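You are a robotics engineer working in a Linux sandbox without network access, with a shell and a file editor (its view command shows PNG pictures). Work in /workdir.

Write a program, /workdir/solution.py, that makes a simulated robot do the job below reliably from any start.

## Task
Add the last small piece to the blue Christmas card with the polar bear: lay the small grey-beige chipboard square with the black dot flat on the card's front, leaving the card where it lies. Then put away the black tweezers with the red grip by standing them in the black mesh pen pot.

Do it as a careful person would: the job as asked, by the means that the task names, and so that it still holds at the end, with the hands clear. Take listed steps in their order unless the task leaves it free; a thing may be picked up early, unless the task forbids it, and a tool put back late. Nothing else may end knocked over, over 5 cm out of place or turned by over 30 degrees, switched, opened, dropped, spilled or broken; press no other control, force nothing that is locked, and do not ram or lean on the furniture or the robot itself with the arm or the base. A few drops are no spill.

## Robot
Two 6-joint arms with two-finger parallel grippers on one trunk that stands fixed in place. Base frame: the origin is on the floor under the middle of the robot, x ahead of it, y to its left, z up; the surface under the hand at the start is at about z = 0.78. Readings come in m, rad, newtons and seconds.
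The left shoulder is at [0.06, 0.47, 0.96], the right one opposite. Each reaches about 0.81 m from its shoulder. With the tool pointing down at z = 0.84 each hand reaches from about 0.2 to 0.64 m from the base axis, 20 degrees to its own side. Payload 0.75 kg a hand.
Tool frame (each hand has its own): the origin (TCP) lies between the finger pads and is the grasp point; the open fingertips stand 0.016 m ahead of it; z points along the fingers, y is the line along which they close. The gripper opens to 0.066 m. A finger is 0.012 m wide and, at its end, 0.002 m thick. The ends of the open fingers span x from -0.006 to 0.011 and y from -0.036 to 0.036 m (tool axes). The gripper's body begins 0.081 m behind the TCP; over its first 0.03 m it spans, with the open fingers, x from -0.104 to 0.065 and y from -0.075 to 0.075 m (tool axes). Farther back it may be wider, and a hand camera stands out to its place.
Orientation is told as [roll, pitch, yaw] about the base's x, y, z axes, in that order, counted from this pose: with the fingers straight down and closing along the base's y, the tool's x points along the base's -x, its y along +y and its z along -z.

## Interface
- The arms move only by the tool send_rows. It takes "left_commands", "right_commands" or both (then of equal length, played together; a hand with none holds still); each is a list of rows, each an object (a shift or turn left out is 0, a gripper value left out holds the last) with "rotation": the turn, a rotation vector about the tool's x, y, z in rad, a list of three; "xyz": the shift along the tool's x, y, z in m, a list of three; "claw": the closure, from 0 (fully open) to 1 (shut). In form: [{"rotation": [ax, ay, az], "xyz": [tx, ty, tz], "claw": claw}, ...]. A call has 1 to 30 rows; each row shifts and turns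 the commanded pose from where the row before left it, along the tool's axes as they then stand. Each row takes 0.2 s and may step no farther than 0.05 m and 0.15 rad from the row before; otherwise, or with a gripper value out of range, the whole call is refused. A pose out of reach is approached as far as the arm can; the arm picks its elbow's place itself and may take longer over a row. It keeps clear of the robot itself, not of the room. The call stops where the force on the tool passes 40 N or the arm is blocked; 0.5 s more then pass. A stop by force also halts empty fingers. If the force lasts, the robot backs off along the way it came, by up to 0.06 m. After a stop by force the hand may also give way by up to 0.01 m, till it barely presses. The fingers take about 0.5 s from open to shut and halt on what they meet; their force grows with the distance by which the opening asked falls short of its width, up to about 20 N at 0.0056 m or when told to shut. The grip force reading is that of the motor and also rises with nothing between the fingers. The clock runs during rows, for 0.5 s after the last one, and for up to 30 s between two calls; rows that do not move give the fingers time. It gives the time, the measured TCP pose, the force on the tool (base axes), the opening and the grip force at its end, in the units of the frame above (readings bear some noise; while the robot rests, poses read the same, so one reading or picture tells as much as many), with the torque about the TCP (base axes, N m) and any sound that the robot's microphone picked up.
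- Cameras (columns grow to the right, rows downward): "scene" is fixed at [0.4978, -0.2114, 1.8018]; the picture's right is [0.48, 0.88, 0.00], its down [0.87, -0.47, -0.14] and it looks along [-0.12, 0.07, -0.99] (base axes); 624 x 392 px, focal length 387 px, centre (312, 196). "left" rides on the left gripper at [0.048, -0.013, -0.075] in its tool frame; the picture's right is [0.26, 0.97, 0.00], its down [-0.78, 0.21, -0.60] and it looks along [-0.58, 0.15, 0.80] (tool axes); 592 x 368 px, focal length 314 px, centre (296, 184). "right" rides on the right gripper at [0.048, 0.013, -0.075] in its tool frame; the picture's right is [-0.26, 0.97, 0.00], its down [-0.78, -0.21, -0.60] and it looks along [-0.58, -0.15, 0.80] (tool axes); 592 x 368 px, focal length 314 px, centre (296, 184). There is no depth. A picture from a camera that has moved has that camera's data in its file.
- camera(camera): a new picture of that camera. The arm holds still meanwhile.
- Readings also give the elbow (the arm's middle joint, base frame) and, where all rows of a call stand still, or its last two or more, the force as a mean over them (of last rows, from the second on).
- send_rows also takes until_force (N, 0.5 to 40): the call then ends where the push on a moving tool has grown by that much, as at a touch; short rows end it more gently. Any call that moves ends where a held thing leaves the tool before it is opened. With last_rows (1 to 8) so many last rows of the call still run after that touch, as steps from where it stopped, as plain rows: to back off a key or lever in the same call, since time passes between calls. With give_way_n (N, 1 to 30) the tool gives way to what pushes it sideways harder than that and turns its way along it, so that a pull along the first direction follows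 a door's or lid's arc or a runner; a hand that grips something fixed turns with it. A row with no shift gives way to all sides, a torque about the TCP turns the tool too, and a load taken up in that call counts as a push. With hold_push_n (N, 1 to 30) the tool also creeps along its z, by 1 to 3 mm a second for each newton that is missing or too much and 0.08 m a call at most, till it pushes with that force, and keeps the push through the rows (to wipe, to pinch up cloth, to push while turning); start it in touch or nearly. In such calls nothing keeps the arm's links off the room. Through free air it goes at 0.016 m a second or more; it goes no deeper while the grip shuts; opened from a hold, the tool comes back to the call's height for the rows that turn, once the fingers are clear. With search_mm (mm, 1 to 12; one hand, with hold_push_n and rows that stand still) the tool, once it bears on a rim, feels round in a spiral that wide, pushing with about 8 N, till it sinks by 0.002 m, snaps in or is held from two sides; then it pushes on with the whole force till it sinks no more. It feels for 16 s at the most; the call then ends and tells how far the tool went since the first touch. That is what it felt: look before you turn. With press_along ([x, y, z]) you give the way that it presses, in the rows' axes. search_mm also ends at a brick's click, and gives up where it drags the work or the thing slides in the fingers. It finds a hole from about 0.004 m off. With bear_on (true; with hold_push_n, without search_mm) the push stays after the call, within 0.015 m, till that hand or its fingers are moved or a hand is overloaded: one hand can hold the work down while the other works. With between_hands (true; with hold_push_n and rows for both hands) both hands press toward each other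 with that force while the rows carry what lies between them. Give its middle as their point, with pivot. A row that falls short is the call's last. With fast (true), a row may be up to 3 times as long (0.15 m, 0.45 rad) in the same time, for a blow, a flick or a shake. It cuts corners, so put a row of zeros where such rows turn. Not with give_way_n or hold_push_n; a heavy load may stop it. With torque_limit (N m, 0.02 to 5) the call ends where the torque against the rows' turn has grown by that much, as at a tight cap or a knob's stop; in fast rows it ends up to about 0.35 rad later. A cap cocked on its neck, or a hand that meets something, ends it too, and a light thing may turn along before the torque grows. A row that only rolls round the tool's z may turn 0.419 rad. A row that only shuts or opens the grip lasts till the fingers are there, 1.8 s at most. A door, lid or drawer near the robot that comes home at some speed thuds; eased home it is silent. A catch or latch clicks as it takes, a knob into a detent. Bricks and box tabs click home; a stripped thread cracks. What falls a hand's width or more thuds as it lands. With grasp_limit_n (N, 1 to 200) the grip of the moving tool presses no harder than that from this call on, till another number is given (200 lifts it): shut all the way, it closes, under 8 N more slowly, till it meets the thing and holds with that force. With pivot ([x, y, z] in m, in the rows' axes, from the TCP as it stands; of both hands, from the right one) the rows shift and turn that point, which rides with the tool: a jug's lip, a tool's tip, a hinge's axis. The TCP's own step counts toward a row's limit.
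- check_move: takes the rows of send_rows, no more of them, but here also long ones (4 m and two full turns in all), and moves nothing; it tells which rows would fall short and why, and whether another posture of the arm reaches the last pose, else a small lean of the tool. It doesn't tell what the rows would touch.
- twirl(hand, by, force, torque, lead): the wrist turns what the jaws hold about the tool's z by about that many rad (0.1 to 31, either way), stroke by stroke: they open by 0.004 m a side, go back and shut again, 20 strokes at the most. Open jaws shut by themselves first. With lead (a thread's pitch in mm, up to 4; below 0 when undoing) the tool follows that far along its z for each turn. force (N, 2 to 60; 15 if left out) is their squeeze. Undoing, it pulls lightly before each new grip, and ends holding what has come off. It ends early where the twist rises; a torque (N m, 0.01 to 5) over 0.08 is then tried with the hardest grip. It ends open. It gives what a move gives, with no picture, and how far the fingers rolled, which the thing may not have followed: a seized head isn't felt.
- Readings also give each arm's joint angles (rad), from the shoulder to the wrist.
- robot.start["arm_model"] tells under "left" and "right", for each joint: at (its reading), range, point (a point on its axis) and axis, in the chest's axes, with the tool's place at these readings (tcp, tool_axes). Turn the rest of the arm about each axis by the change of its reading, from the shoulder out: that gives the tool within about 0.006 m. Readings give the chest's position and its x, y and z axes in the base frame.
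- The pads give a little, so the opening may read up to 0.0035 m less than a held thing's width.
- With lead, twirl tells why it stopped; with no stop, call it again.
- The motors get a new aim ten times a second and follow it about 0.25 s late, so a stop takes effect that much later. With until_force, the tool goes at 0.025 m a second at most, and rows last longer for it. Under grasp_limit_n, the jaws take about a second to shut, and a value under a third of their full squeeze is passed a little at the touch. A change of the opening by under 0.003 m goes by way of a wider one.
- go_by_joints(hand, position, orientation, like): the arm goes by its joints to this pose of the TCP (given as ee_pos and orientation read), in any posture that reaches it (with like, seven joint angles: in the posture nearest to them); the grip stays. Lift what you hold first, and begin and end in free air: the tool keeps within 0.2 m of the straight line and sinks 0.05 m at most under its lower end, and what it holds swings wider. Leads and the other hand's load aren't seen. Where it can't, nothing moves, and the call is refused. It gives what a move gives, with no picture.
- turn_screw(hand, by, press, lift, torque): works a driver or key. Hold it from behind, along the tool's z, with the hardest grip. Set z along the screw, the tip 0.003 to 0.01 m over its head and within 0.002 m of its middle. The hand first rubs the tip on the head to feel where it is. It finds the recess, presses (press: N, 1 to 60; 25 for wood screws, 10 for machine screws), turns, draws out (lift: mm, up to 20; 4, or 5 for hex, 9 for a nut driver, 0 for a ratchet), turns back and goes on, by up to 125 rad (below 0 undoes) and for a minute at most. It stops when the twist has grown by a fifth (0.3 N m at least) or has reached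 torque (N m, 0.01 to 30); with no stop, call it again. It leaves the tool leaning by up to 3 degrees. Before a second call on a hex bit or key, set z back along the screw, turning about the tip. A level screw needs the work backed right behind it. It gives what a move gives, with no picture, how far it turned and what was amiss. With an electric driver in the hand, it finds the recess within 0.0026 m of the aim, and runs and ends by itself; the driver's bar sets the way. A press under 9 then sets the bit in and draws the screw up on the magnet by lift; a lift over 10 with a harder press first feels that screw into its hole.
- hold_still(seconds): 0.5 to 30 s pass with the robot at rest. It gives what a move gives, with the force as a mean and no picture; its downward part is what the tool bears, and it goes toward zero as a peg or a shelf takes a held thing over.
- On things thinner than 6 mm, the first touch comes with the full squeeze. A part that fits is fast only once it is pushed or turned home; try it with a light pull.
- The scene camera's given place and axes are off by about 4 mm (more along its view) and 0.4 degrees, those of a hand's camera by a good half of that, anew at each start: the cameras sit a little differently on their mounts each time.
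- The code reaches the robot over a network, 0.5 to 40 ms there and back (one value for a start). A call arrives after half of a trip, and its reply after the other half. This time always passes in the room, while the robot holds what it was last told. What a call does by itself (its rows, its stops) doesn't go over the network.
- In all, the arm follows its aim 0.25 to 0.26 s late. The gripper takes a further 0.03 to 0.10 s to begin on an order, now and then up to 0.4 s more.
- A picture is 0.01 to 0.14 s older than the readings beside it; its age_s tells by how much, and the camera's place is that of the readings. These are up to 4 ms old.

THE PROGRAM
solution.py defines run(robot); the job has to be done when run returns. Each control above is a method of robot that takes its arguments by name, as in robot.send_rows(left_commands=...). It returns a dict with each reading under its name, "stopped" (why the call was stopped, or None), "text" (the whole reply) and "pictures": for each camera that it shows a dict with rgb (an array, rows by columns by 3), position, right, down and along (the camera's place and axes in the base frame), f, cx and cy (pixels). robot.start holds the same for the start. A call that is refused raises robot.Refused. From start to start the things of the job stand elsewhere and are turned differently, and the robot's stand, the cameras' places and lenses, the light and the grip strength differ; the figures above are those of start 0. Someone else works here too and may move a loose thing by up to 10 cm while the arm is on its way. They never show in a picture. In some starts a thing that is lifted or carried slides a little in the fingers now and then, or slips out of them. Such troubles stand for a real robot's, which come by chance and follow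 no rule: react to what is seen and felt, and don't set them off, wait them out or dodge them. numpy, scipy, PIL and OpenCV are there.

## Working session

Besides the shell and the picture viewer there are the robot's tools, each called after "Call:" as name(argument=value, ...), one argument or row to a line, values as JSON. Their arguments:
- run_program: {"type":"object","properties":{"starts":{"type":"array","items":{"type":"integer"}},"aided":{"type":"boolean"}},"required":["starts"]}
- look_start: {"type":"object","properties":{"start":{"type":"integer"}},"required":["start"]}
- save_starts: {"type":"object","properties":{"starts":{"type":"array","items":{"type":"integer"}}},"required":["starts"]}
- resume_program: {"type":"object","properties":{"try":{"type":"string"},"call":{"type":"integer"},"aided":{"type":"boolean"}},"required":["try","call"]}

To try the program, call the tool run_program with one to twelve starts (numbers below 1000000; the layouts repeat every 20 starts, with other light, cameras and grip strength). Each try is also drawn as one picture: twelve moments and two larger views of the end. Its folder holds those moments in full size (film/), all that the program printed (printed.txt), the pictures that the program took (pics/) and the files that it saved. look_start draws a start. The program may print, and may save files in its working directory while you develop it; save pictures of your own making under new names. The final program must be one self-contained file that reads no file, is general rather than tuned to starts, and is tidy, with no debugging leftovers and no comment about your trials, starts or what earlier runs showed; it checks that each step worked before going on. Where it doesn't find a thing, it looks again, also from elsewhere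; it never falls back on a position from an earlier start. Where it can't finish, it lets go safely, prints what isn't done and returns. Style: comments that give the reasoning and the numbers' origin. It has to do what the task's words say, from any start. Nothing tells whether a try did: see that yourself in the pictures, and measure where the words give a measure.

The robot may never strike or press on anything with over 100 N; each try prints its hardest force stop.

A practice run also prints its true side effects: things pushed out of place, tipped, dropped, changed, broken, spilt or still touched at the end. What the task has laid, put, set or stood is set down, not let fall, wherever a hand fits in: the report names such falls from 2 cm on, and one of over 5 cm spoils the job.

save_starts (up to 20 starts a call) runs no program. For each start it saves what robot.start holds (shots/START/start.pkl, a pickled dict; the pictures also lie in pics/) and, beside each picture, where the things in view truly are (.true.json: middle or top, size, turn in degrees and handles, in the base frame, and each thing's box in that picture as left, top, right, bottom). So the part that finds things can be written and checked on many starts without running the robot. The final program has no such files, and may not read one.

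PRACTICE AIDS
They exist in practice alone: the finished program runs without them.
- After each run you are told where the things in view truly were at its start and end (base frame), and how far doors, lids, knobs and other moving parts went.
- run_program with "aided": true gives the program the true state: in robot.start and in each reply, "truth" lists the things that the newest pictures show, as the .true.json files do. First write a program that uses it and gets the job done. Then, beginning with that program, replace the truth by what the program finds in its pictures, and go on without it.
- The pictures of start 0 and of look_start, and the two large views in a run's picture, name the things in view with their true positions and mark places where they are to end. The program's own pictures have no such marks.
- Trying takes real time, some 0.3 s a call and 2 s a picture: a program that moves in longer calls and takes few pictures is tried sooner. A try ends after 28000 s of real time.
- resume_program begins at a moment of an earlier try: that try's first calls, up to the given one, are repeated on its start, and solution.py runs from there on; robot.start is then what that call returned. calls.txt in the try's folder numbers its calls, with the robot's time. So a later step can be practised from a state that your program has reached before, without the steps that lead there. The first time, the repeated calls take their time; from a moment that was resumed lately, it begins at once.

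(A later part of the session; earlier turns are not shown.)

```bash
cd /workdir && cat src/a_head.py src/b_see.py
```

```text
"""Lay the chipboard square on the Christmas card, then stand the tweezers in the pen pot.

The fixed camera tells roughly where things are. The arm's readings are degrees off, so
before a grasp the hand finds its true tilt and height from two pictures of the table's
texture, and from then on it steers by its own camera. Each thing is looked at again just
before it is touched, and each step is checked and, if need be, done again.

Lengths are in metres and angles in radians, in the base frame unless told otherwise.
"""
import copy
from collections import namedtuple
from contextlib import suppress
from itertools import product

import cv2
import numpy as np
from scipy.ndimage import gaussian_filter, gaussian_filter1d
from scipy.optimize import least_squares
from scipy.spatial.transform import Rotation

DEG = np.pi / 180
UP = np.array([0.0, 0.0, 1.0])

# The room. The table's height is given; the cutting mat on it is 6 mm thick.
TABLE_Z = 0.780
MAT_Z = 0.786
SAFE_Z = 0.93       # with the TCP this high, the fingers pass 3 cm over the pot, the tallest thing
# Middle and half size of the part of the table that the arms can get to.
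WORK_MIDDLE = (0.54, -0.05)
WORK_HALF = (0.32, 0.58)

# The things' shapes, measured in rectified close-up pictures.
SQUARE_HALF = np.array([0.0165, 0.018])
SQUARE_TOP = 0.001
DOT_PLACE = np.array([0.0, 0.0045, 0.0])    # from the square's middle
DOT_RADIUS = 0.009
CARD_HALF = np.array([0.0695, 0.0535])      # the card's x runs from its fold to the greeting
CARD_TOP = 0.005                            # its raised middle panel
STAMP_X = -0.0125                           # the dark blue frame round the bear
STAMP_HALF = np.array([0.0235, 0.0195])
# The ribbon bow reaches to (-3, -9) mm on the card; here the square lies flat beside it.
LAY_PLACE = np.array([-0.014, 0.011, 0.0])
# On the tweezers, with x along them, from the surface under the spot to grip. That spot is
# on the red pad at their middle, where they are too broad to roll over between the fingers.
PAD = np.array([0.007, 0.0, 0.010])
PAD_AREA = np.pi * 0.0145 * 0.007
WAIST = np.array([-0.03, 0.0, 0.0])         # of the handle: second best, for it is only 8 mm wide
ENDS = np.array([[-0.057, 0.0, 0.005], [0.063, 0.0, 0.005]])
POT_RADIUS = 0.039                          # middle of the rim's wire
POT_HEIGHT = 0.098
POT_FLOOR = 0.003

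# The hand, in tool axes, with y counted outward from a finger's inner face: the two corners
# of a fingertip and the edges that run back from them, triangulated with the hand's camera.
TIP_NEAR = np.array([0.0092, 0.0, 0.016])
TIP_FAR = np.array([-0.0012, 0.0, 0.016])
EDGE_NEAR = np.array([0.178, 0.507, -1.0])
EDGE_FAR = np.array([-0.359, 0.098, -1.0])
FULL_OPENING = 0.066

# A thing's middle at the height of the surface that it lies on, and its turn about z.
Thing = namedtuple("Thing", "place yaw")


class Setback(Exception):
    """A step did not go as it should; the message tells what was seen or felt."""


# ---------------------------------------------------------------- geometry

def rotation(vector):
    return Rotation.from_rotvec(vector).as_matrix()


def rotation_vector(matrix):
    return Rotation.from_matrix(matrix).as_rotvec()


def heading(angle):
    """Level unit vectors at these angles from the x axis."""
    return np.stack([np.cos(angle), np.sin(angle), np.zeros_like(angle)], -1)


def direction(vector):
    return np.arctan2(vector[1], vector[0])


def circle(count):
    return heading(np.linspace(0, 2 * np.pi, count, endpoint=False))


def wrapped(angle, period=2 * np.pi):
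    return (angle + period / 2) % period - period / 2


def level_distance(a, b):
    return np.linalg.norm((np.asarray(a) - b)[..., :2], axis=-1)


def on_thing(thing, points):
    """Points given in a thing's own axes, in the base frame."""
    return thing.place + np.asarray(points) @ rotation(UP * thing.yaw).T


def rectangle(half, count):
    """Points along a rectangle's sides, clear of its corners, and their outward normals."""
    normals = np.repeat(circle(4), count, axis=0)
    along = np.tile(np.linspace(-0.8, 0.8, count), 4)[:, None] * np.cross(UP, normals)
    return (normals + along) * [*half, 0], normals


def hand_axes(yaw, pitch=0.0, roll=0.0):
    """Tool axes with the fingers down, then swung toward yaw by pitch and to its left by roll."""
    return Rotation.from_euler("ZXY", [yaw, roll, -pitch]).as_matrix() @ np.diag([-1.0, 1.0, -1.0])


def hand_yaw(axes):
    return np.arctan2(-axes[0, 1], axes[1, 1])


# ---------------------------------------------------------------- pictures

LIGHT, RED, YELLOW = range(3)


def tones_of(rgb):
    """Log brightness, red over green and green over blue: light and colour cast only shift them."""
    red, green, blue = np.moveaxis(np.log(np.asarray(rgb, np.float32) + 4), -1, 0)
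    return np.dstack([(red + green + blue) / 3, red - green, green - blue])


def sample(image, pixels):
    """The image's values at these (column, row) places; NaN outside it."""
    places = np.clip(pixels, -9, 9999).astype(np.float32).reshape(-1, pixels.shape[-2], 2)
    values = cv2.remap(image, places, None, cv2.INTER_LINEAR, borderValue=(np.nan,) * 3)
    return values.reshape(pixels.shape[:-1] + image.shape[2:])


def capped(values, cap):
    """Evidence from -1 to 1; what is hidden counts neither for nor against."""
    return np.nan_to_num(np.clip(values / cap, -1, 1))


class View:
    """A picture with its camera. Tones are told relative to the table's wood; hidden is NaN.

    On that scale the mat is about (0.1, -0.10, -0.23), the card (0.1, -0.28, -0.23), the red
    pad (-1.0, 0.85, -0.17), and black things are below -0.8 in light.
    """

    def __init__(self, picture, wood=0.0):
        self.tones = tones_of(picture["rgb"]) - np.float32(wood)
        self.position = np.array(picture["position"], float)
        axes = np.column_stack([picture["right"], picture["down"], picture["along"]])
        self.axes = Rotation.from_matrix(axes).as_matrix()
        self.focal = picture["f"]
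        self.centre = np.array([picture["cx"], picture["cy"]]) - 0.5

    def project(self, points):
        local = (points - self.position) @ self.axes
        return self.centre + self.focal * local[..., :2] / np.maximum(local[..., 2:], 1e-4)

    def rays(self, pixels):
        return (pixels - self.centre) / self.focal @ self.axes[:, :2].T + self.axes[:, 2]

    def on_level(self, pixels, z):
        rays = self.rays(pixels)
        return self.position + rays * (z - self.position[2]) / rays[..., 2:]

    def at(self, points):
        return sample(self.tones, self.project(points))

    def plan(self, z, step, middle=WORK_MIDDLE, half=WORK_HALF):
        """A level grid of points and their tones: the picture as if seen from straight above."""
        xs, ys = (m + np.arange(-h, h, step) for m, h in zip(middle, np.broadcast_to(half, 2)))
        points = np.stack(np.meshgrid(xs, ys, z, indexing="ij"), -1)[:, :, 0]
        return points, self.at(points)

    def hide(self, points):
        """Blank out what lies behind the solid with these corners, with 2 pixels to spare."""
        hull = cv2.convexHull(np.int32(np.round(self.project(points))))
        hidden = cv2.fillConvexPoly(np.zeros(self.tones.shape[:2], np.uint8), hull, 1)
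        self.tones[cv2.dilate(hidden, np.ones((5, 5))) > 0] = np.nan

    def moved(self, pivot, turn, shift):
        other = copy.copy(self)
        other.axes = turn @ self.axes
        other.position = pivot + turn @ (self.position - pivot) + shift
        return other


def wood_tone(picture):
    """The table's tone in this camera: the yellower of the bright pixels on the work area."""
    tones = View(picture).plan(TABLE_Z, 0.005)[1].reshape(-1, 3)
    tones = tones[tones[:, LIGHT] > np.nanpercentile(tones[:, LIGHT], 90) - 0.6]
    return np.median(tones[tones[:, YELLOW] > np.percentile(tones[:, YELLOW], 92) - 0.1], axis=0)


def is_wood(tones):
    return (np.abs(tones) < [0.8, 0.1, 0.11]).all(-1)


def is_mat(tones):
    return (np.abs(tones - [0, -0.10, -0.23]) < [0.7, 0.08, 0.1]).all(-1)


def surface_under(view, place, radius):
    """The height of the table or of the mat, whichever shows more of round this place."""
    tones = view.plan(TABLE_Z, 0.003, place, radius)[1]
    return MAT_Z if is_mat(tones).sum() > 2 * is_wood(tones).sum() else TABLE_Z


def set_on_surface(view, point, top, radius):
    """The foot of a thing whose top, this high above its surface, shows where the point does."""
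    z = surface_under(view, point, radius)
    return view.on_level(view.project(point), z + top) - UP * top


def ring_steps(image, inner, outer, count):
    """Round each cell of a plan, by direction: how the value rises from one radius to the other."""
    def shifted(offset):
        matrix = np.float32([[1, 0, -offset[1]], [0, 1, -offset[0]]])
        return cv2.warpAffine(image, matrix, image.shape[::-1], borderValue=np.nan)
    return np.array([shifted(way * outer) - shifted(way * inner) for way in circle(count)])


def peak(score):
    return np.unravel_index(np.argmax(score), score.shape)


def fit_outline(image, outline, guess, spread):
    """Fit outline(parameters) = (pixels, pixels just outside them) to edges where the image rises.

    Gives the parameters and the share of the outline that lies within a pixel of such an edge.
    """
    found = guess = np.array(guess, float)
    for reach in (8, 4, 3):
        pixels, outside = outline(found)
        normals = (outside - pixels) / np.linalg.norm(outside - pixels, axis=1, keepdims=True)
        steps = np.arange(-reach - 2, reach + 2.05, 0.1)
        profiles = sample(image, pixels[:, None] + normals[:, None] * steps[:, None])
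        slopes = gaussian_filter1d(profiles, 8, axis=1, order=1, truncate=2.5)[:, 20:-20]
        slopes = np.nan_to_num(slopes)
        seen = slopes.max(1) > 0
        edges = pixels + normals * steps[20 + slopes.argmax(1), None]

        def misses(parameters):
            return ((outline(parameters)[0] - edges) * normals).sum(1)[seen]

        found = least_squares(lambda x: np.r_[misses(x), 0.5 * (x - guess) / spread], found,
                              loss="soft_l1", f_scale=0.5, x_scale=spread).x
    return found, np.sum(np.abs(misses(found)) < 1) / len(pixels)


# ---------------------------------------------------------------- finding the things

def find_square(view, before=None):
    """A black disc with light all round it, on a board that differs in hue from what it lies on."""
    step = 0.0015
    points, tones = view.plan(TABLE_Z + SQUARE_TOP, step)
    # The dot is glossy: under a highlight it is hardly darker than the board, but still bluer.
    rises = ring_steps(tones @ np.float32([1, 2, 2]), 0.0055 / step, 0.0125 / step, 12)
    score = np.sort(np.nan_to_num(rises), axis=0)[2]
    for _ in range(6):
        if score.max() < 0.55:
            break
        near = level_distance(points, points[peak(score)]) < 0.02
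        dot = points[near & (score > 0.6 * score.max())].mean(0)
        score[near] = 0
        square = board_round(view, set_on_surface(view, dot, SQUARE_TOP, 0.05))
        if square:
            return square
    return None


def board_round(view, dot):
    """The square whose dot is here, or None if no such board shows round it."""
    top = UP * SQUARE_TOP
    ring = view.at(dot + top + circle(24) * 0.012)
    if np.isnan(ring).mean() > 0.5:
        return None
    board = np.nanmedian(ring, axis=0)
    if not (abs(board[RED] + 0.02) < 0.1 and -0.25 < board[YELLOW] < -0.04):
        return None
    hues = cv2.GaussianBlur(view.tones - board, (3, 3), 0)[..., [RED, YELLOW]]
    unlike = np.minimum(np.linalg.norm(hues, axis=-1), 0.15)
    sides, normals = rectangle(SQUARE_HALF, 10)

    def outline(x, margin=0.0):
        thing = Thing(dot + top + [x[0], x[1], 0], x[2])
        return [view.project(on_thing(thing, (sides - DOT_PLACE) * x[3] + normals * out))
                for out in (-margin, 0.002)]

    def contrast(yaw):
        inside, outside = outline([0, 0, yaw, 1], 0.002)
        return capped(sample(unlike, outside) - sample(unlike, inside), 0.1).mean()

    yaw = max(np.arange(0, 360, 4) * DEG, key=contrast)
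    x, _ = fit_outline(unlike, outline, [0, 0, yaw, 1], np.array([0.001, 0.001, 0.05, 0.03]))
    if contrast(yaw) < 0.15:
        return None
    return Thing(on_thing(Thing(dot + [x[0], x[1], 0], x[2]), -DOT_PLACE * x[3]), x[2])


def find_card(view, before=None):
    """A blue rectangle of the card's size; the frame round the bear tells its top from its foot.

    A quarter of it has to show, which rules out the other blue things on the table. Near where
    it was seen before, and turned much as it was, less will do. Such a view may hide whole sides,
    so the card stays where it was unless 2 cm of an edge speak for a shift (of up to 3 cm).
    """
    step = 0.002
    middle, half, yaws, least = WORK_MIDDLE, WORK_HALF, np.arange(0, 360, 4) * DEG, 0.25
    if before:
        middle, half, yaws, least = before.place, 0.2, before.yaw + np.arange(-21, 22, 3) * DEG, 0.08
    points, tones = view.plan(TABLE_Z + CARD_TOP, step, middle, half)
    bright = tones[..., LIGHT] > -0.7
    blue = bright & (tones[..., RED] < -0.18)
    evidence = np.float32(blue - 1.0 * is_wood(tones) - 0.2 * is_mat(tones))
    deep = np.float32(capped(np.minimum(tones[..., RED] + 0.3, 0), -0.4) * blue)
    cells = np.mgrid[-45:46, -45:46].transpose(1, 2, 0) * step
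    doubt = 0.02 * np.minimum(level_distance(points, before.place), 0.03) / step ** 2 if before else 0
    best, card = -np.inf, None
    for yaw in yaws:
        local = cells @ rotation(UP * yaw)[:2, :2]
        edge = (np.abs(local) - CARD_HALF).max(-1)
        frame = np.abs((np.abs(local - [STAMP_X, 0]) - STAMP_HALF).max(-1))
        score = cv2.filter2D(evidence, -1, np.float32(edge < 0), borderType=cv2.BORDER_CONSTANT)
        score += cv2.filter2D(deep, -1, np.float32(3 * (frame < 0.003) - (frame < 0.009))) - doubt
        if score.max() > best:
            best, card = score.max(), Thing(points[peak(score)], yaw)
    if best * step ** 2 < least * 4 * CARD_HALF.prod():
        return None
    return Thing(set_on_surface(view, card.place, CARD_TOP, 0.1), card.yaw)


def find_pot(view):
    """A thin dark ring at the rim's height straight above a dark disc on the table."""
    step = 0.002
    points, low = view.plan(TABLE_Z + POT_FLOOR, step)
    high = view.plan(TABLE_Z + POT_HEIGHT - 0.001, step)[1]
    rim = ring_steps(high[..., LIGHT], POT_RADIUS / step, POT_RADIUS / step + 3, 36)
    foot = ring_steps(low[..., LIGHT], POT_RADIUS / step - 4, POT_RADIUS / step + 3, 36)
    score = (2 * capped(rim, 0.9).mean(0) + capped(foot, 0.4).mean(0)) / 3
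    if score.max() < 0.45:
        return None
    return Thing(points[peak(score)] - UP * POT_FLOOR, 0.0)


def find_rim(view, pot, reach):
    """The pot within this reach of where it was, by its rim alone, which is near the hand's camera.

    That makes the hand's tilt matter little, and the rim's size in the picture tells its height.
    The fingers and the tweezers hide up to two thirds of it. Other dark edges can pass for a
    quarter of a rim, so it takes more than that to believe that the pot has been moved.
    """
    step = 0.001
    best, found = 0.23, None
    for rise in np.arange(-0.014, 0.015, 0.002):
        points, tones = view.plan(TABLE_Z + POT_HEIGHT + rise, step, pot.place, POT_RADIUS + reach)
        rim = ring_steps(tones[..., LIGHT], POT_RADIUS / step, POT_RADIUS / step + 2.5, 48)
        score = capped(rim, 0.9).mean(0) - 0.08 * (level_distance(points, pot.place) > 0.025)
        if score.max() > best:
            best, found = score.max(), Thing(points[peak(score)] - UP * POT_HEIGHT, 0.0)
    return found


def is_pad(tones):
    return (tones[..., RED] > 0.3) & (tones[..., YELLOW] < 0.02) & (tones[..., LIGHT] > -2.0)


def find_tweezers(view, before=None):
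    """Lying tweezers: a red patch in the middle of a thin dark line.

    The place is that of the spot to grip. The yaw is toward the points, or the same way as before.
    """
    step = 0.001
    points, tones = view.plan(MAT_Z + PAD[2], step)
    red = is_pad(tones)
    # Lying on edge they show just a sliver of the pad on either side; these count as one patch.
    count, labels = cv2.connectedComponents(cv2.dilate(np.uint8(red), np.ones((11, 11))))
    yaws = np.arange(0, 360, 2) * DEG
    grid = (heading(yaws)[:, None, None] * np.linspace(0.02, 0.05, 11)[:, None, None]
            + heading(yaws + np.pi / 2)[:, None, None] * np.arange(-16, 17)[:, None] * step)
    best, found = 0.35, None
    for label in range(1, count):
        patch = points[red & (labels == label)]
        if not 0.05 < len(patch) * step ** 2 / PAD_AREA < 2.5:
            continue
        pad = set_on_surface(view, patch.mean(0), PAD[2], 0.04)
        # By direction from the pad and offset to the side: is it darker there than 10 mm either way?
        light = np.exp(view.at(pad + UP * PAD[2] / 2 + grid)[..., LIGHT])
        ridge = np.fmin(light[..., :-20], light[..., 20:]) - light[..., 10:-10]
        dark, seen = capped(ridge, 0.35).sum(1), np.isfinite(ridge).sum(1)
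        dark_line, seen_line = (half + np.roll(half, len(yaws) // 2, axis=0)[:, ::-1] for half in (dark, seen))
        score = gaussian_filter(dark_line / np.maximum(seen_line, 10), 1.5, mode=["wrap", "nearest"])
        if before and level_distance(pad, before.place) < 0.02:
            score += 0.25   # the fingers, as dark as the tweezers, may be right beside them by now
        if score.max() > best:
            best, turn = score.max(), peak(score)[0]
            ways = [turn, turn - len(yaws) // 2]
            # Less black shows toward the points than toward the handle.
            way = min(ways, key=lambda i: abs(wrapped(yaws[i] - before.yaw)) if before
                      else np.sum(light[i, :, 8:-8] < 0.4))
            found = Thing(pad - PAD[0] * heading(yaws[way]), yaws[way])
    return found


def find_waist(view, before):
    """Like find_tweezers, for gripping them by the handle."""
    found = find_tweezers(view, Thing(on_thing(before, -WAIST), before.yaw))
    return found and Thing(on_thing(found, WAIST), found.yaw)


def shows_in_pot(view, pot):
    """Whether the tweezers' pad shows halfway down inside the pot: 10 square mm of it at least."""
    points, tones = view.plan(pot.place[2] + POT_HEIGHT / 2, 0.001, pot.place, POT_RADIUS)
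    return is_pad(tones)[level_distance(points, pot.place) < 0.03].sum() >= 10


# ---------------------------------------------------------------- the hand's true pose

def texture(view, place, step):
    """A plan of the fine grain of the surface round this place, and where it is bare."""
    points, tones = view.plan(place[2], step, place, 0.13)
    smooth = cv2.GaussianBlur(tones, (7, 7), 0)
    bare = is_wood(smooth)
    if place[2] > (TABLE_Z + MAT_Z) / 2:
        # White things on the mat are yellower than it by 0.06 or more.
        bare = is_mat(smooth)
        bare &= smooth[..., YELLOW] < np.percentile(smooth[bare, YELLOW], 15) + 0.05
    bare = cv2.erode(np.float32(bare), np.ones((7, 7)))
    light = np.nan_to_num(tones[..., LIGHT])
    shade = cv2.GaussianBlur(light * bare, (0, 0), 3) / (cv2.GaussianBlur(bare, (0, 0), 3) + 1e-6)
    return points, (cv2.GaussianBlur(light, (0, 0), 0.8) - shade) * bare, bare


def match_texture(first, second, place, reach):
    """Pixels in two views that show the same patch, each pair with a weight by direction.

    Wood grain fixes a patch across the grain far better than along it, hence the weights.
    """
    step, half = 0.0005, 16
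    points, grain_a, bare_a = texture(first, place, step)
    _, grain_b, bare_b = texture(second, place, step)
    usable = cv2.blur(bare_a * bare_b, (2 * half + 1,) * 2) > 0.7
    wide = half + reach
    pairs = []
    for i in range(wide, len(points) - wide, 12):
        for j in range(wide, len(points) - wide, 12):
            if not usable[i, j]:
                continue
            score = cv2.matchTemplate(grain_b[i - wide:i + wide + 1, j - wide:j + wide + 1],
                                      grain_a[i - half:i + half + 1, j - half:j + half + 1],
                                      cv2.TM_CCOEFF_NORMED)
            u, v = peak(score)
            if score[u, v] < 0.5 or min(u, v) == 0 or max(u, v) == 2 * reach:
                continue
            # A paraboloid through the peak and its neighbours gives the fraction of a cell.
            s = score[u - 1:u + 2, v - 1:v + 2].astype(float)
            mixed = (s[0, 2] + s[2, 0] - s[0, 0] - s[2, 2]) / 4
            bend = [[2 * s[1, 1] - s[0, 1] - s[2, 1], mixed], [mixed, 2 * s[1, 1] - s[1, 0] - s[1, 2]]]
            sharpness, ways = np.linalg.eigh(bend)
            if sharpness[0] < 1e-4:
                continue
            fraction = np.linalg.solve(bend, [s[2, 1] - s[0, 1], s[1, 2] - s[1, 0]]) / 2
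            if np.abs(fraction).max() < 1.5:
                shift = np.r_[(fraction + [u, v] - reach) * step, 0]
                pairs.append((first.project(points[i, j]), second.project(points[i, j] + shift),
                              (ways * np.sqrt(sharpness / sharpness[1])).T))
    if len(pairs) < 25:
        raise Setback("too little of the table's texture shows to level the hand")
    return map(np.array, zip(*pairs))


def level_error(views, pivots, places):
    """The turn and rise of the hand that make two views agree, which show one thing at these places."""
    # Unknowns and their likely sizes: the turn (the 2 to 6 degrees given), the rise, and the
    # far smaller turn and shift by which the error changes from one view to the other.
    spread = np.r_[[4 * DEG] * 3, 0.005, [0.25 * DEG] * 3, [0.0006] * 3]

    def corrected(x):
        return (views[0].moved(pivots[0], rotation(x[:3] + x[4:7]), UP * x[3] + x[7:]),
                views[1].moved(pivots[1], rotation(x[:3]), UP * x[3]))

    def misses(x, z, pixels_a, pixels_b, weights):
        a, b = corrected(x)
        return np.einsum("nij,nj->ni", weights, (a.on_level(pixels_a, z) - b.on_level(pixels_b, z))[:, :2])

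    def fitted(x, matches, trust):
        return least_squares(lambda x: np.r_[(misses(x, *matches) * trust).ravel(), x / spread], x,
                             x_scale=spread).x

    # The thing gives a first fit, close enough not to mistake a line of the mat's grid for the next.
    pixels = [view.project(place[None]) for view, place in zip(views, places)]
    x = fitted(np.zeros(10), (places[1][2], *pixels, np.eye(2)[None]), 1 / 0.0007)
    place = np.r_[places[1][:2], surface_under(views[0], places[0], 0.12)]
    for reach, tolerances in ((7, (2e-3, 1e-3, 4e-4)), (5, (4e-4, 2e-4)), (4, (2e-4, 1e-4))):
        matches = place[2], *match_texture(*corrected(x), place, reach)
        # Narrowing the tolerance sheds false matches and things that stand above the surface.
        for tolerance in tolerances:
            squares = (misses(x, *matches) ** 2).sum(1, keepdims=True)
            x = fitted(x, matches, tolerance / (tolerance ** 2 + squares))
    # By chance, at most one match in seven would come within 0.3 mm in a search of 2 mm.
    if np.mean(squares < 0.0003 ** 2) < 0.25:
        raise Setback("two pictures of the table do not agree")
    return rotation(x[:3]), x[3]
```

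```bash
cd /workdir && cat src/c_arm.py
```

```text
# ---------------------------------------------------------------- the arm

JOINTS = [0, 1, 3, 4, 5, 6]     # the readings have a seventh entry that does not move
SHOULDER, ELBOW, WRIST = 1, 2, 4
STRETCHED = 0.95                # the elbow's angle under which friction can stop a move, see in_turns


class Kinematics:
    """One arm: a waist, a shoulder and an elbow, then a wrist whose three axes meet in a point."""

    def __init__(self, start, side):
        model = start["arm_model"][side]
        chest, chest_axes = np.array(start["chest position"]), np.array(start["chest axes"])
        self.points = np.array(model["point"])[JOINTS] @ chest_axes + chest
        self.axes = np.array(model["axis"])[JOINTS] @ chest_axes
        self.tcp = model["tcp"] @ chest_axes + chest
        self.tool = Rotation.from_matrix((model["tool_axes"] @ chest_axes).T).as_matrix()
        # From here on the model is told for all joints at zero.
        self.tcp, self.tool, self.points, self.axes = self.chain(-np.array(model["at"])[JOINTS])
        self.limits = np.array(model["range"])[JOINTS] + [0.03, -0.03]
        # A nearly straight elbow makes friction read as a large force, a nearly straight wrist
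        # spins its two rolls, and a fully bent one brings the gripper up to the forearm.
        self.limits[ELBOW, 0] = 0.52
        self.limits[WRIST] = 0.25, 2.03

    def chain(self, joints):
        """The TCP, the tool's axes, and a point on each joint's axis with that axis."""
        turn, shift, points, axes = np.eye(3), np.zeros(3), [], []
        for point, axis, step in zip(self.points, self.axes, rotation(self.axes * joints[:, None])):
            points.append(turn @ point + shift)
            axes.append(turn @ axis)
            turn, shift = turn @ step, shift + turn @ (point - step @ point)
        return turn @ self.tcp + shift, turn @ self.tool, np.array(points), np.array(axes)

    def forward(self, joints):
        return self.chain(joints)[:2]

    def inverse(self, position, axes):
        """The joints for a pose, elbow up and wrist bent down; stretched if it is too far."""
        shoulder, elbow, wrist = self.points[[1, 2, 4]]
        aim = position + axes @ self.tool.T @ (wrist - self.tcp) - shoulder
        upper, fore = (complex(link[0], link[2]) for link in (elbow - shoulder, wrist - elbow))
        span = complex(np.hypot(*aim[:2]), aim[2])
        cosine = (abs(span) ** 2 - abs(upper) ** 2 - abs(fore) ** 2) / (2 * abs(upper * fore))
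        bend = np.angle(fore / upper) + np.arccos(np.clip(cosine, -1, 1))
        dip = np.angle((upper + fore * np.exp(-1j * bend)) / span)
        return self.with_wrist([np.arctan2(aim[1], aim[0]) * np.sign(self.axes[0, 2]), dip, bend], axes)

    def with_wrist(self, joints, axes):
        """The first three of these joints, and the wrist's three that give the tool these axes."""
        joints = np.r_[joints[:3], 0, 0, 0]
        basis = np.column_stack([self.axes[3], self.axes[4], np.cross(self.axes[3], self.axes[4])])
        rest = self.tool @ self.forward(joints)[1].T @ axes @ self.tool.T
        joints[3:] = Rotation.from_matrix(basis.T @ rest @ basis).as_euler("XYX")
        joints[5] *= np.sign(self.axes[3] @ self.axes[5])
        return joints

    def allows(self, joints):
        return bool(np.all((joints > self.limits[:, 0]) & (joints < self.limits[:, 1])))

    def in_turns(self, path):
        """The path, with shoulder and elbow taking turns where the arm is stretched.

        When they turn against each other their friction reads as up to 24 N over the sine of the
        arm's bend, which nears the 40 N of a force stop from an elbow angle of 0.95 down. The joint
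        that raises the hand goes first. A repeated row is a pause that lets the two slacken.
        """
        stretched = np.flatnonzero(path[:, ELBOW] < STRETCHED)
        if len(stretched) == 0:
            return path
        first, last = max(stretched[0] - 1, 0), stretched[-1] + 1
        part = path[first:last + 1]
        done = np.r_[0, np.cumsum(np.linalg.norm(np.diff(part, axis=0), axis=1) + 1e-9)]
        change = part[-1] - part[0]
        legs = part[0] + change * done[:, None] / done[-1]
        axes = [self.forward(joints)[1] for joints in part]
        if change[SHOULDER] * change[ELBOW] < 0:
            lowering = np.arange(6) == (SHOULDER if change[SHOULDER] > 0 else ELBOW)
            legs = np.vstack([np.where(lowering, part[0], legs), np.where(lowering, legs, legs[-1])])
            axes += axes[-1:] * len(part)
        legs = np.array(list(map(self.with_wrist, legs, axes)))
        legs[:, WRIST] = np.clip(legs[:, WRIST], *self.limits[WRIST])
        return np.vstack([path[:first + 1], legs, path[last + 1:]])

    def lag(self, joints):
        """How far each joint's command is from the joint: by sag, and either way by friction.

        The figures are fitted to the readings; both grow with the lever that the weight has.
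        """
        tcp, _, points, axes = self.chain(joints)
        outward = np.cross(axes[1], UP)
        arm, forearm = (points[4] - points[1]) @ outward - 0.45, (tcp - points[2]) @ outward - 0.3
        sag = [0, -0.017 - 0.05 * arm, -0.006 - 0.056 * forearm, -0.001, -0.001, 0]
        friction = [0.0026, 0.02 + 0.03 * arm, 0.008, 0.0036, 0.005, 0.0033]
        return np.array(sag), np.array(friction)


def on_finger(points, side, opening):
    """Points of a finger in tool axes; side is the sign of that finger's y."""
    return (np.asarray(points) + [0, opening / 2, 0]) * [1, side, 1]


def camera_mount(view, opening):
    """Where the hand's camera truly sits, from the fingertips' outline in a view in tool axes."""
    corners = np.array([TIP_NEAR + 0.018 * EDGE_NEAR, TIP_NEAR, TIP_FAR, TIP_FAR + 0.015 * EDGE_FAR])
    shares = np.linspace(0.15, 0.85, 10)[:, None]
    edge = np.vstack([a + (b - a) * shares for a, b in zip(corners, corners[1:])])
    points = np.vstack([on_finger(edge, side, opening) for side in (-1, 1)])
    along = np.gradient(view.project(points).reshape(2, 3, -1, 2), axis=2)
    normals = (along[..., ::-1] * [1, -1] * np.reshape([1, -1], (2, 1, 1, 1))).reshape(-1, 2)
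    normals /= np.linalg.norm(normals, axis=1, keepdims=True)

    def outline(shift):
        pixels = view.project(points - shift)
        return pixels, pixels + normals

    light = np.exp(view.tones[..., LIGHT])
    shifts = np.mgrid[-8:9, -8:9, -8:9].reshape(3, -1).T * 0.001
    pixels = outline(shifts[:, None])[0]
    score = capped(np.log(sample(light, pixels + 3 * normals) / sample(light, pixels - 3 * normals)), 0.7)
    shift, share = fit_outline(light, outline, shifts[score.sum(1).argmax()], np.full(3, 0.003))
    return view.position + shift, share


class Arm:
    """One arm with its camera. Poses in and out are true ones, as far as they are known."""

    def __init__(self, robot, side):
        self.robot, self.side, self.reply = robot, side, robot.start
        self.model = Kinematics(robot.start, side)
        self.shoulder = self.model.points[1]
        self.twist, self.rise = np.eye(3), 0.0      # from the read pose to the true one
        # At rest the shoulder and the elbow hang this much under their command.
        self.command = self.joints + [0, -0.009, -0.006, 0, 0, 0]
        self.adrift = False                         # whether a stop has left the command unknown
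        self.learnt_lag = np.zeros((2, 6))          # beyond the model's, turning back and forth
        picture = robot.start["pictures"][side]
        self.wood = wood_tone(picture)
        position, axes = self.read_pose
        self.given_mount = View(picture, self.wood).moved(position, axes.T, -position)
        self.mount, self.mount_quality = camera_mount(self.given_mount, self.opening)

    @property
    def read_pose(self):
        turn = Rotation.from_euler("xyz", self.reply[self.side + "_orientation"]).as_matrix()
        return np.array(self.reply[self.side + "_ee_pos"]), turn @ hand_axes(0.0)

    @property
    def pose(self):
        position, axes = self.read_pose
        return position + UP * self.rise, self.twist @ axes

    @property
    def joints(self):
        return self.model.inverse(*self.read_pose)

    @property
    def wrist(self):
        return self.model.chain(self.joints)[2][WRIST] + UP * self.rise

    @property
    def opening(self):
        return self.reply[self.side + "_width"]

    def joints_for(self, position, axes):
        return self.model.inverse(position - UP * self.rise, self.twist.T @ axes)

    def reaches(self, position, axes):
        return self.model.allows(self.joints_for(position, axes))

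    def bearing(self, place):
        return direction(place - self.shoulder)

    # ---- moving

    def send(self, commands, claw=None, **options):
        """Play joint commands as rows, one each."""
        for first in range(0, len(commands), 30):
            rows = []
            for command in commands[first:first + 30]:
                (p0, r0), (p1, r1) = self.model.forward(self.command), self.model.forward(command)
                rows.append({"xyz": (r0.T @ (p1 - p0)).tolist(),
                             "rotation": rotation_vector(r0.T @ r1).tolist(),
                             **({} if claw is None else {"claw": claw})})
                self.command = command
            self.reply = self.robot.send_rows(**{self.side + "_commands": rows}, **options)
            if self.reply["stopped"] or (claw is None and "out of reach" in self.reply["text"]):
                self.command, self.adrift = self.joints, True
                raise Setback(self.reply["stopped"] or f"the {self.side} arm fell short")

    def path(self, position, axes, speed, via=None, eased=True):
        """Joints along the straight line to a pose, one set a row; an arc if that is out of reach.

        With via, the hand first takes on its new axes on the way to that point.
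        """
        lead = [self.joints] if via is None else self.path(via, axes, speed, eased=False)
        start, goal = lead[-1], self.joints_for(position, axes)
        if not self.model.allows(goal):
            raise Setback(f"the {self.side} hand cannot reach {np.round(position, 3)}")
        begin, end = self.model.forward(start)[0], self.model.forward(goal)[0]
        # A row takes 0.2 s; the joints may turn 3 rad for each metre of that speed.
        length = max(np.linalg.norm(end - begin), np.linalg.norm(goal - start) / 3)
        count = int(length / (0.2 * speed)) + 1
        # The last row's way is spread over three, so that the arm does not swing on.
        shares = (np.r_[1:count, [count - 0.45, count - 0.15] * eased, count] / count)[:, None]
        arc = start + (goal - start) * shares
        line = np.array([self.model.inverse(point, self.model.forward(joints)[1])
                         for point, joints in zip(begin + (end - begin) * shares, arc)])
        path = np.vstack([start, line if self.model.allows(line) else arc])
        return np.vstack([lead, self.model.in_turns(path)[1:]])

    def follow(self, path):
        """Lead each joint by its lag, the way that it turns. Gives the ways that they last turned."""
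        ways, last_ways, commands = np.zeros(6), np.zeros(6), [self.command]
        anchor = path[0]
        for before, joints in zip(path, path[1:]):
            if not (joints - before)[[SHOULDER, ELBOW]].any():
                ways[[SHOULDER, ELBOW]] = 0
            # Less than a step of the encoders (1.5 mrad) is not worth crossing the friction for.
            turning = np.abs(joints - anchor) > 0.001
            ways = np.where(turning, np.sign(joints - anchor), ways)
            anchor, last_ways = np.where(turning, joints, anchor), np.where(turning, ways, last_ways)
            sag, friction = self.model.lag(joints)
            learnt = self.learnt_lag.mean(0) + ways * np.diff(self.learnt_lag, axis=0)[0] / 2
            command = joints + sag + ways * friction + learnt
            (p0, r0), (p1, r1) = self.model.forward(commands[-1]), self.model.forward(command)
            size = max(np.linalg.norm(p1 - p0) / 0.047, np.linalg.norm(rotation_vector(r0.T @ r1)) / 0.14)
            commands += list(np.linspace(commands[-1], command, int(size) + 2)[1:])
        self.send(commands[1:])
        return last_ways

    def move(self, position, axes, speed=0.18, within=0.004, via=None):
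        """Go through free air to a pose, and correct until the readings are this close to it."""
        for _ in range(4):
            path, via = self.path(position, axes, speed, via), None
            ways = self.follow(path)
            short = path[-1] - self.joints
            if self.adrift:
                # The arm sags after a stop; where the next move ends tells what the command is.
                self.command, self.adrift = self.command - short, False
            else:
                self.learnt_lag += 0.6 * np.clip(short, -0.008, 0.008) * [ways < 0, ways > 0]
                self.learnt_lag = np.clip(self.learnt_lag, -0.025, 0.025)
            if np.linalg.norm(self.pose[0] - position) < within:
                return
        if np.linalg.norm(self.pose[0] - position) > within + 0.006:
            raise Setback(f"the {self.side} hand is held up on its way")

    def shift(self, offset, **options):
        position, axes = self.pose
        self.move(position + offset, axes, **options)

    def touch_down(self, position, axes, press):
        """Lower onto a surface expected at this pose, until the hand stays `press` above its aim.

        The force readings are mostly friction, but the soft arm is a spring of under 1 N a mm.
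        Gives how far above the expected height the hand has stopped.
        """
        for depth in np.arange(press + 0.001, press + 0.012, 0.002):
            self.follow(self.path(position - UP * depth, axes, 0.02))
            above = self.pose[0][2] - position[2]
            if above + depth > press:
                # Left like this, the joints would creep on and pin the fingers to the table.
                neutral = self.joints + self.model.lag(self.joints)[0] + self.learnt_lag.mean(0)
                self.send(np.linspace(self.command, neutral, 4)[1:3])
                return self.pose[0][2] - position[2]
        raise Setback("no surface was felt where it was seen")

    def set_opening(self, opening, **options):
        self.send([self.command] * 2, float(np.clip(1 - opening / FULL_OPENING, 0, 1)), **options)

    def grip(self, force):
        """Shut the fingers with this force, wait until they stand, and give their opening."""
        for _ in range(5):
            before = self.opening
            self.set_opening(0.0, grasp_limit_n=force)
            if abs(before - self.opening) < 0.0004:
                break
        return self.opening

    # ---- looking

    def look(self):
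        """A view from the hand with the fingers blanked out; view.hand is the hand's pose then."""
        view = View(self.robot.camera(camera=self.side)["pictures"][self.side], self.wood)
        axes = view.axes @ self.given_mount.axes.T
        position = view.position - axes @ self.given_mount.position
        if self.mount_quality < 0.95 and self.opening > 0.06:
            again = camera_mount(view.moved(position, axes.T, -position), self.opening)
            if again[1] > self.mount_quality:
                self.mount, self.mount_quality = again
        view.position = position + axes @ self.mount
        blade = [TIP_NEAR, TIP_FAR, TIP_NEAR + 0.065 * EDGE_NEAR, TIP_FAR + 0.085 * EDGE_FAR,
                 [-0.02, 0.07, -0.05]]
        root = [[0.016, 0.024, -0.029], [0.016, 0.09, -0.029], [-0.02, 0.07, -0.05]]
        for part, side in product((blade, root), (-1, 1)):
            view.hide(position + on_finger(part, side, self.opening) @ axes.T)
        view = view.moved(position, self.twist, UP * self.rise)
        view.hand = position + UP * self.rise, self.twist @ axes
        return view

    def level(self, first, second, places):
        """Correct the hand's pose from two views and a thing's place in each; gives the second anew."""
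        position, axes = second.hand
        turn, rise = level_error((first, second), (first.hand[0], position), places)
        if np.linalg.norm(rotation_vector(turn @ self.twist)) > 12 * DEG or abs(self.rise + rise) > 0.02:
            raise Setback("the pictures give no likely tilt and height of the hand")
        self.twist, self.rise = turn @ self.twist, self.rise + rise
        view = second.moved(position, turn, UP * rise)
        view.hand = position + UP * rise, turn @ axes
        return view

    def forget_level(self):
        """The correction holds only near the posture in which it was found."""
        self.twist, self.rise = np.eye(3), 0.0
```

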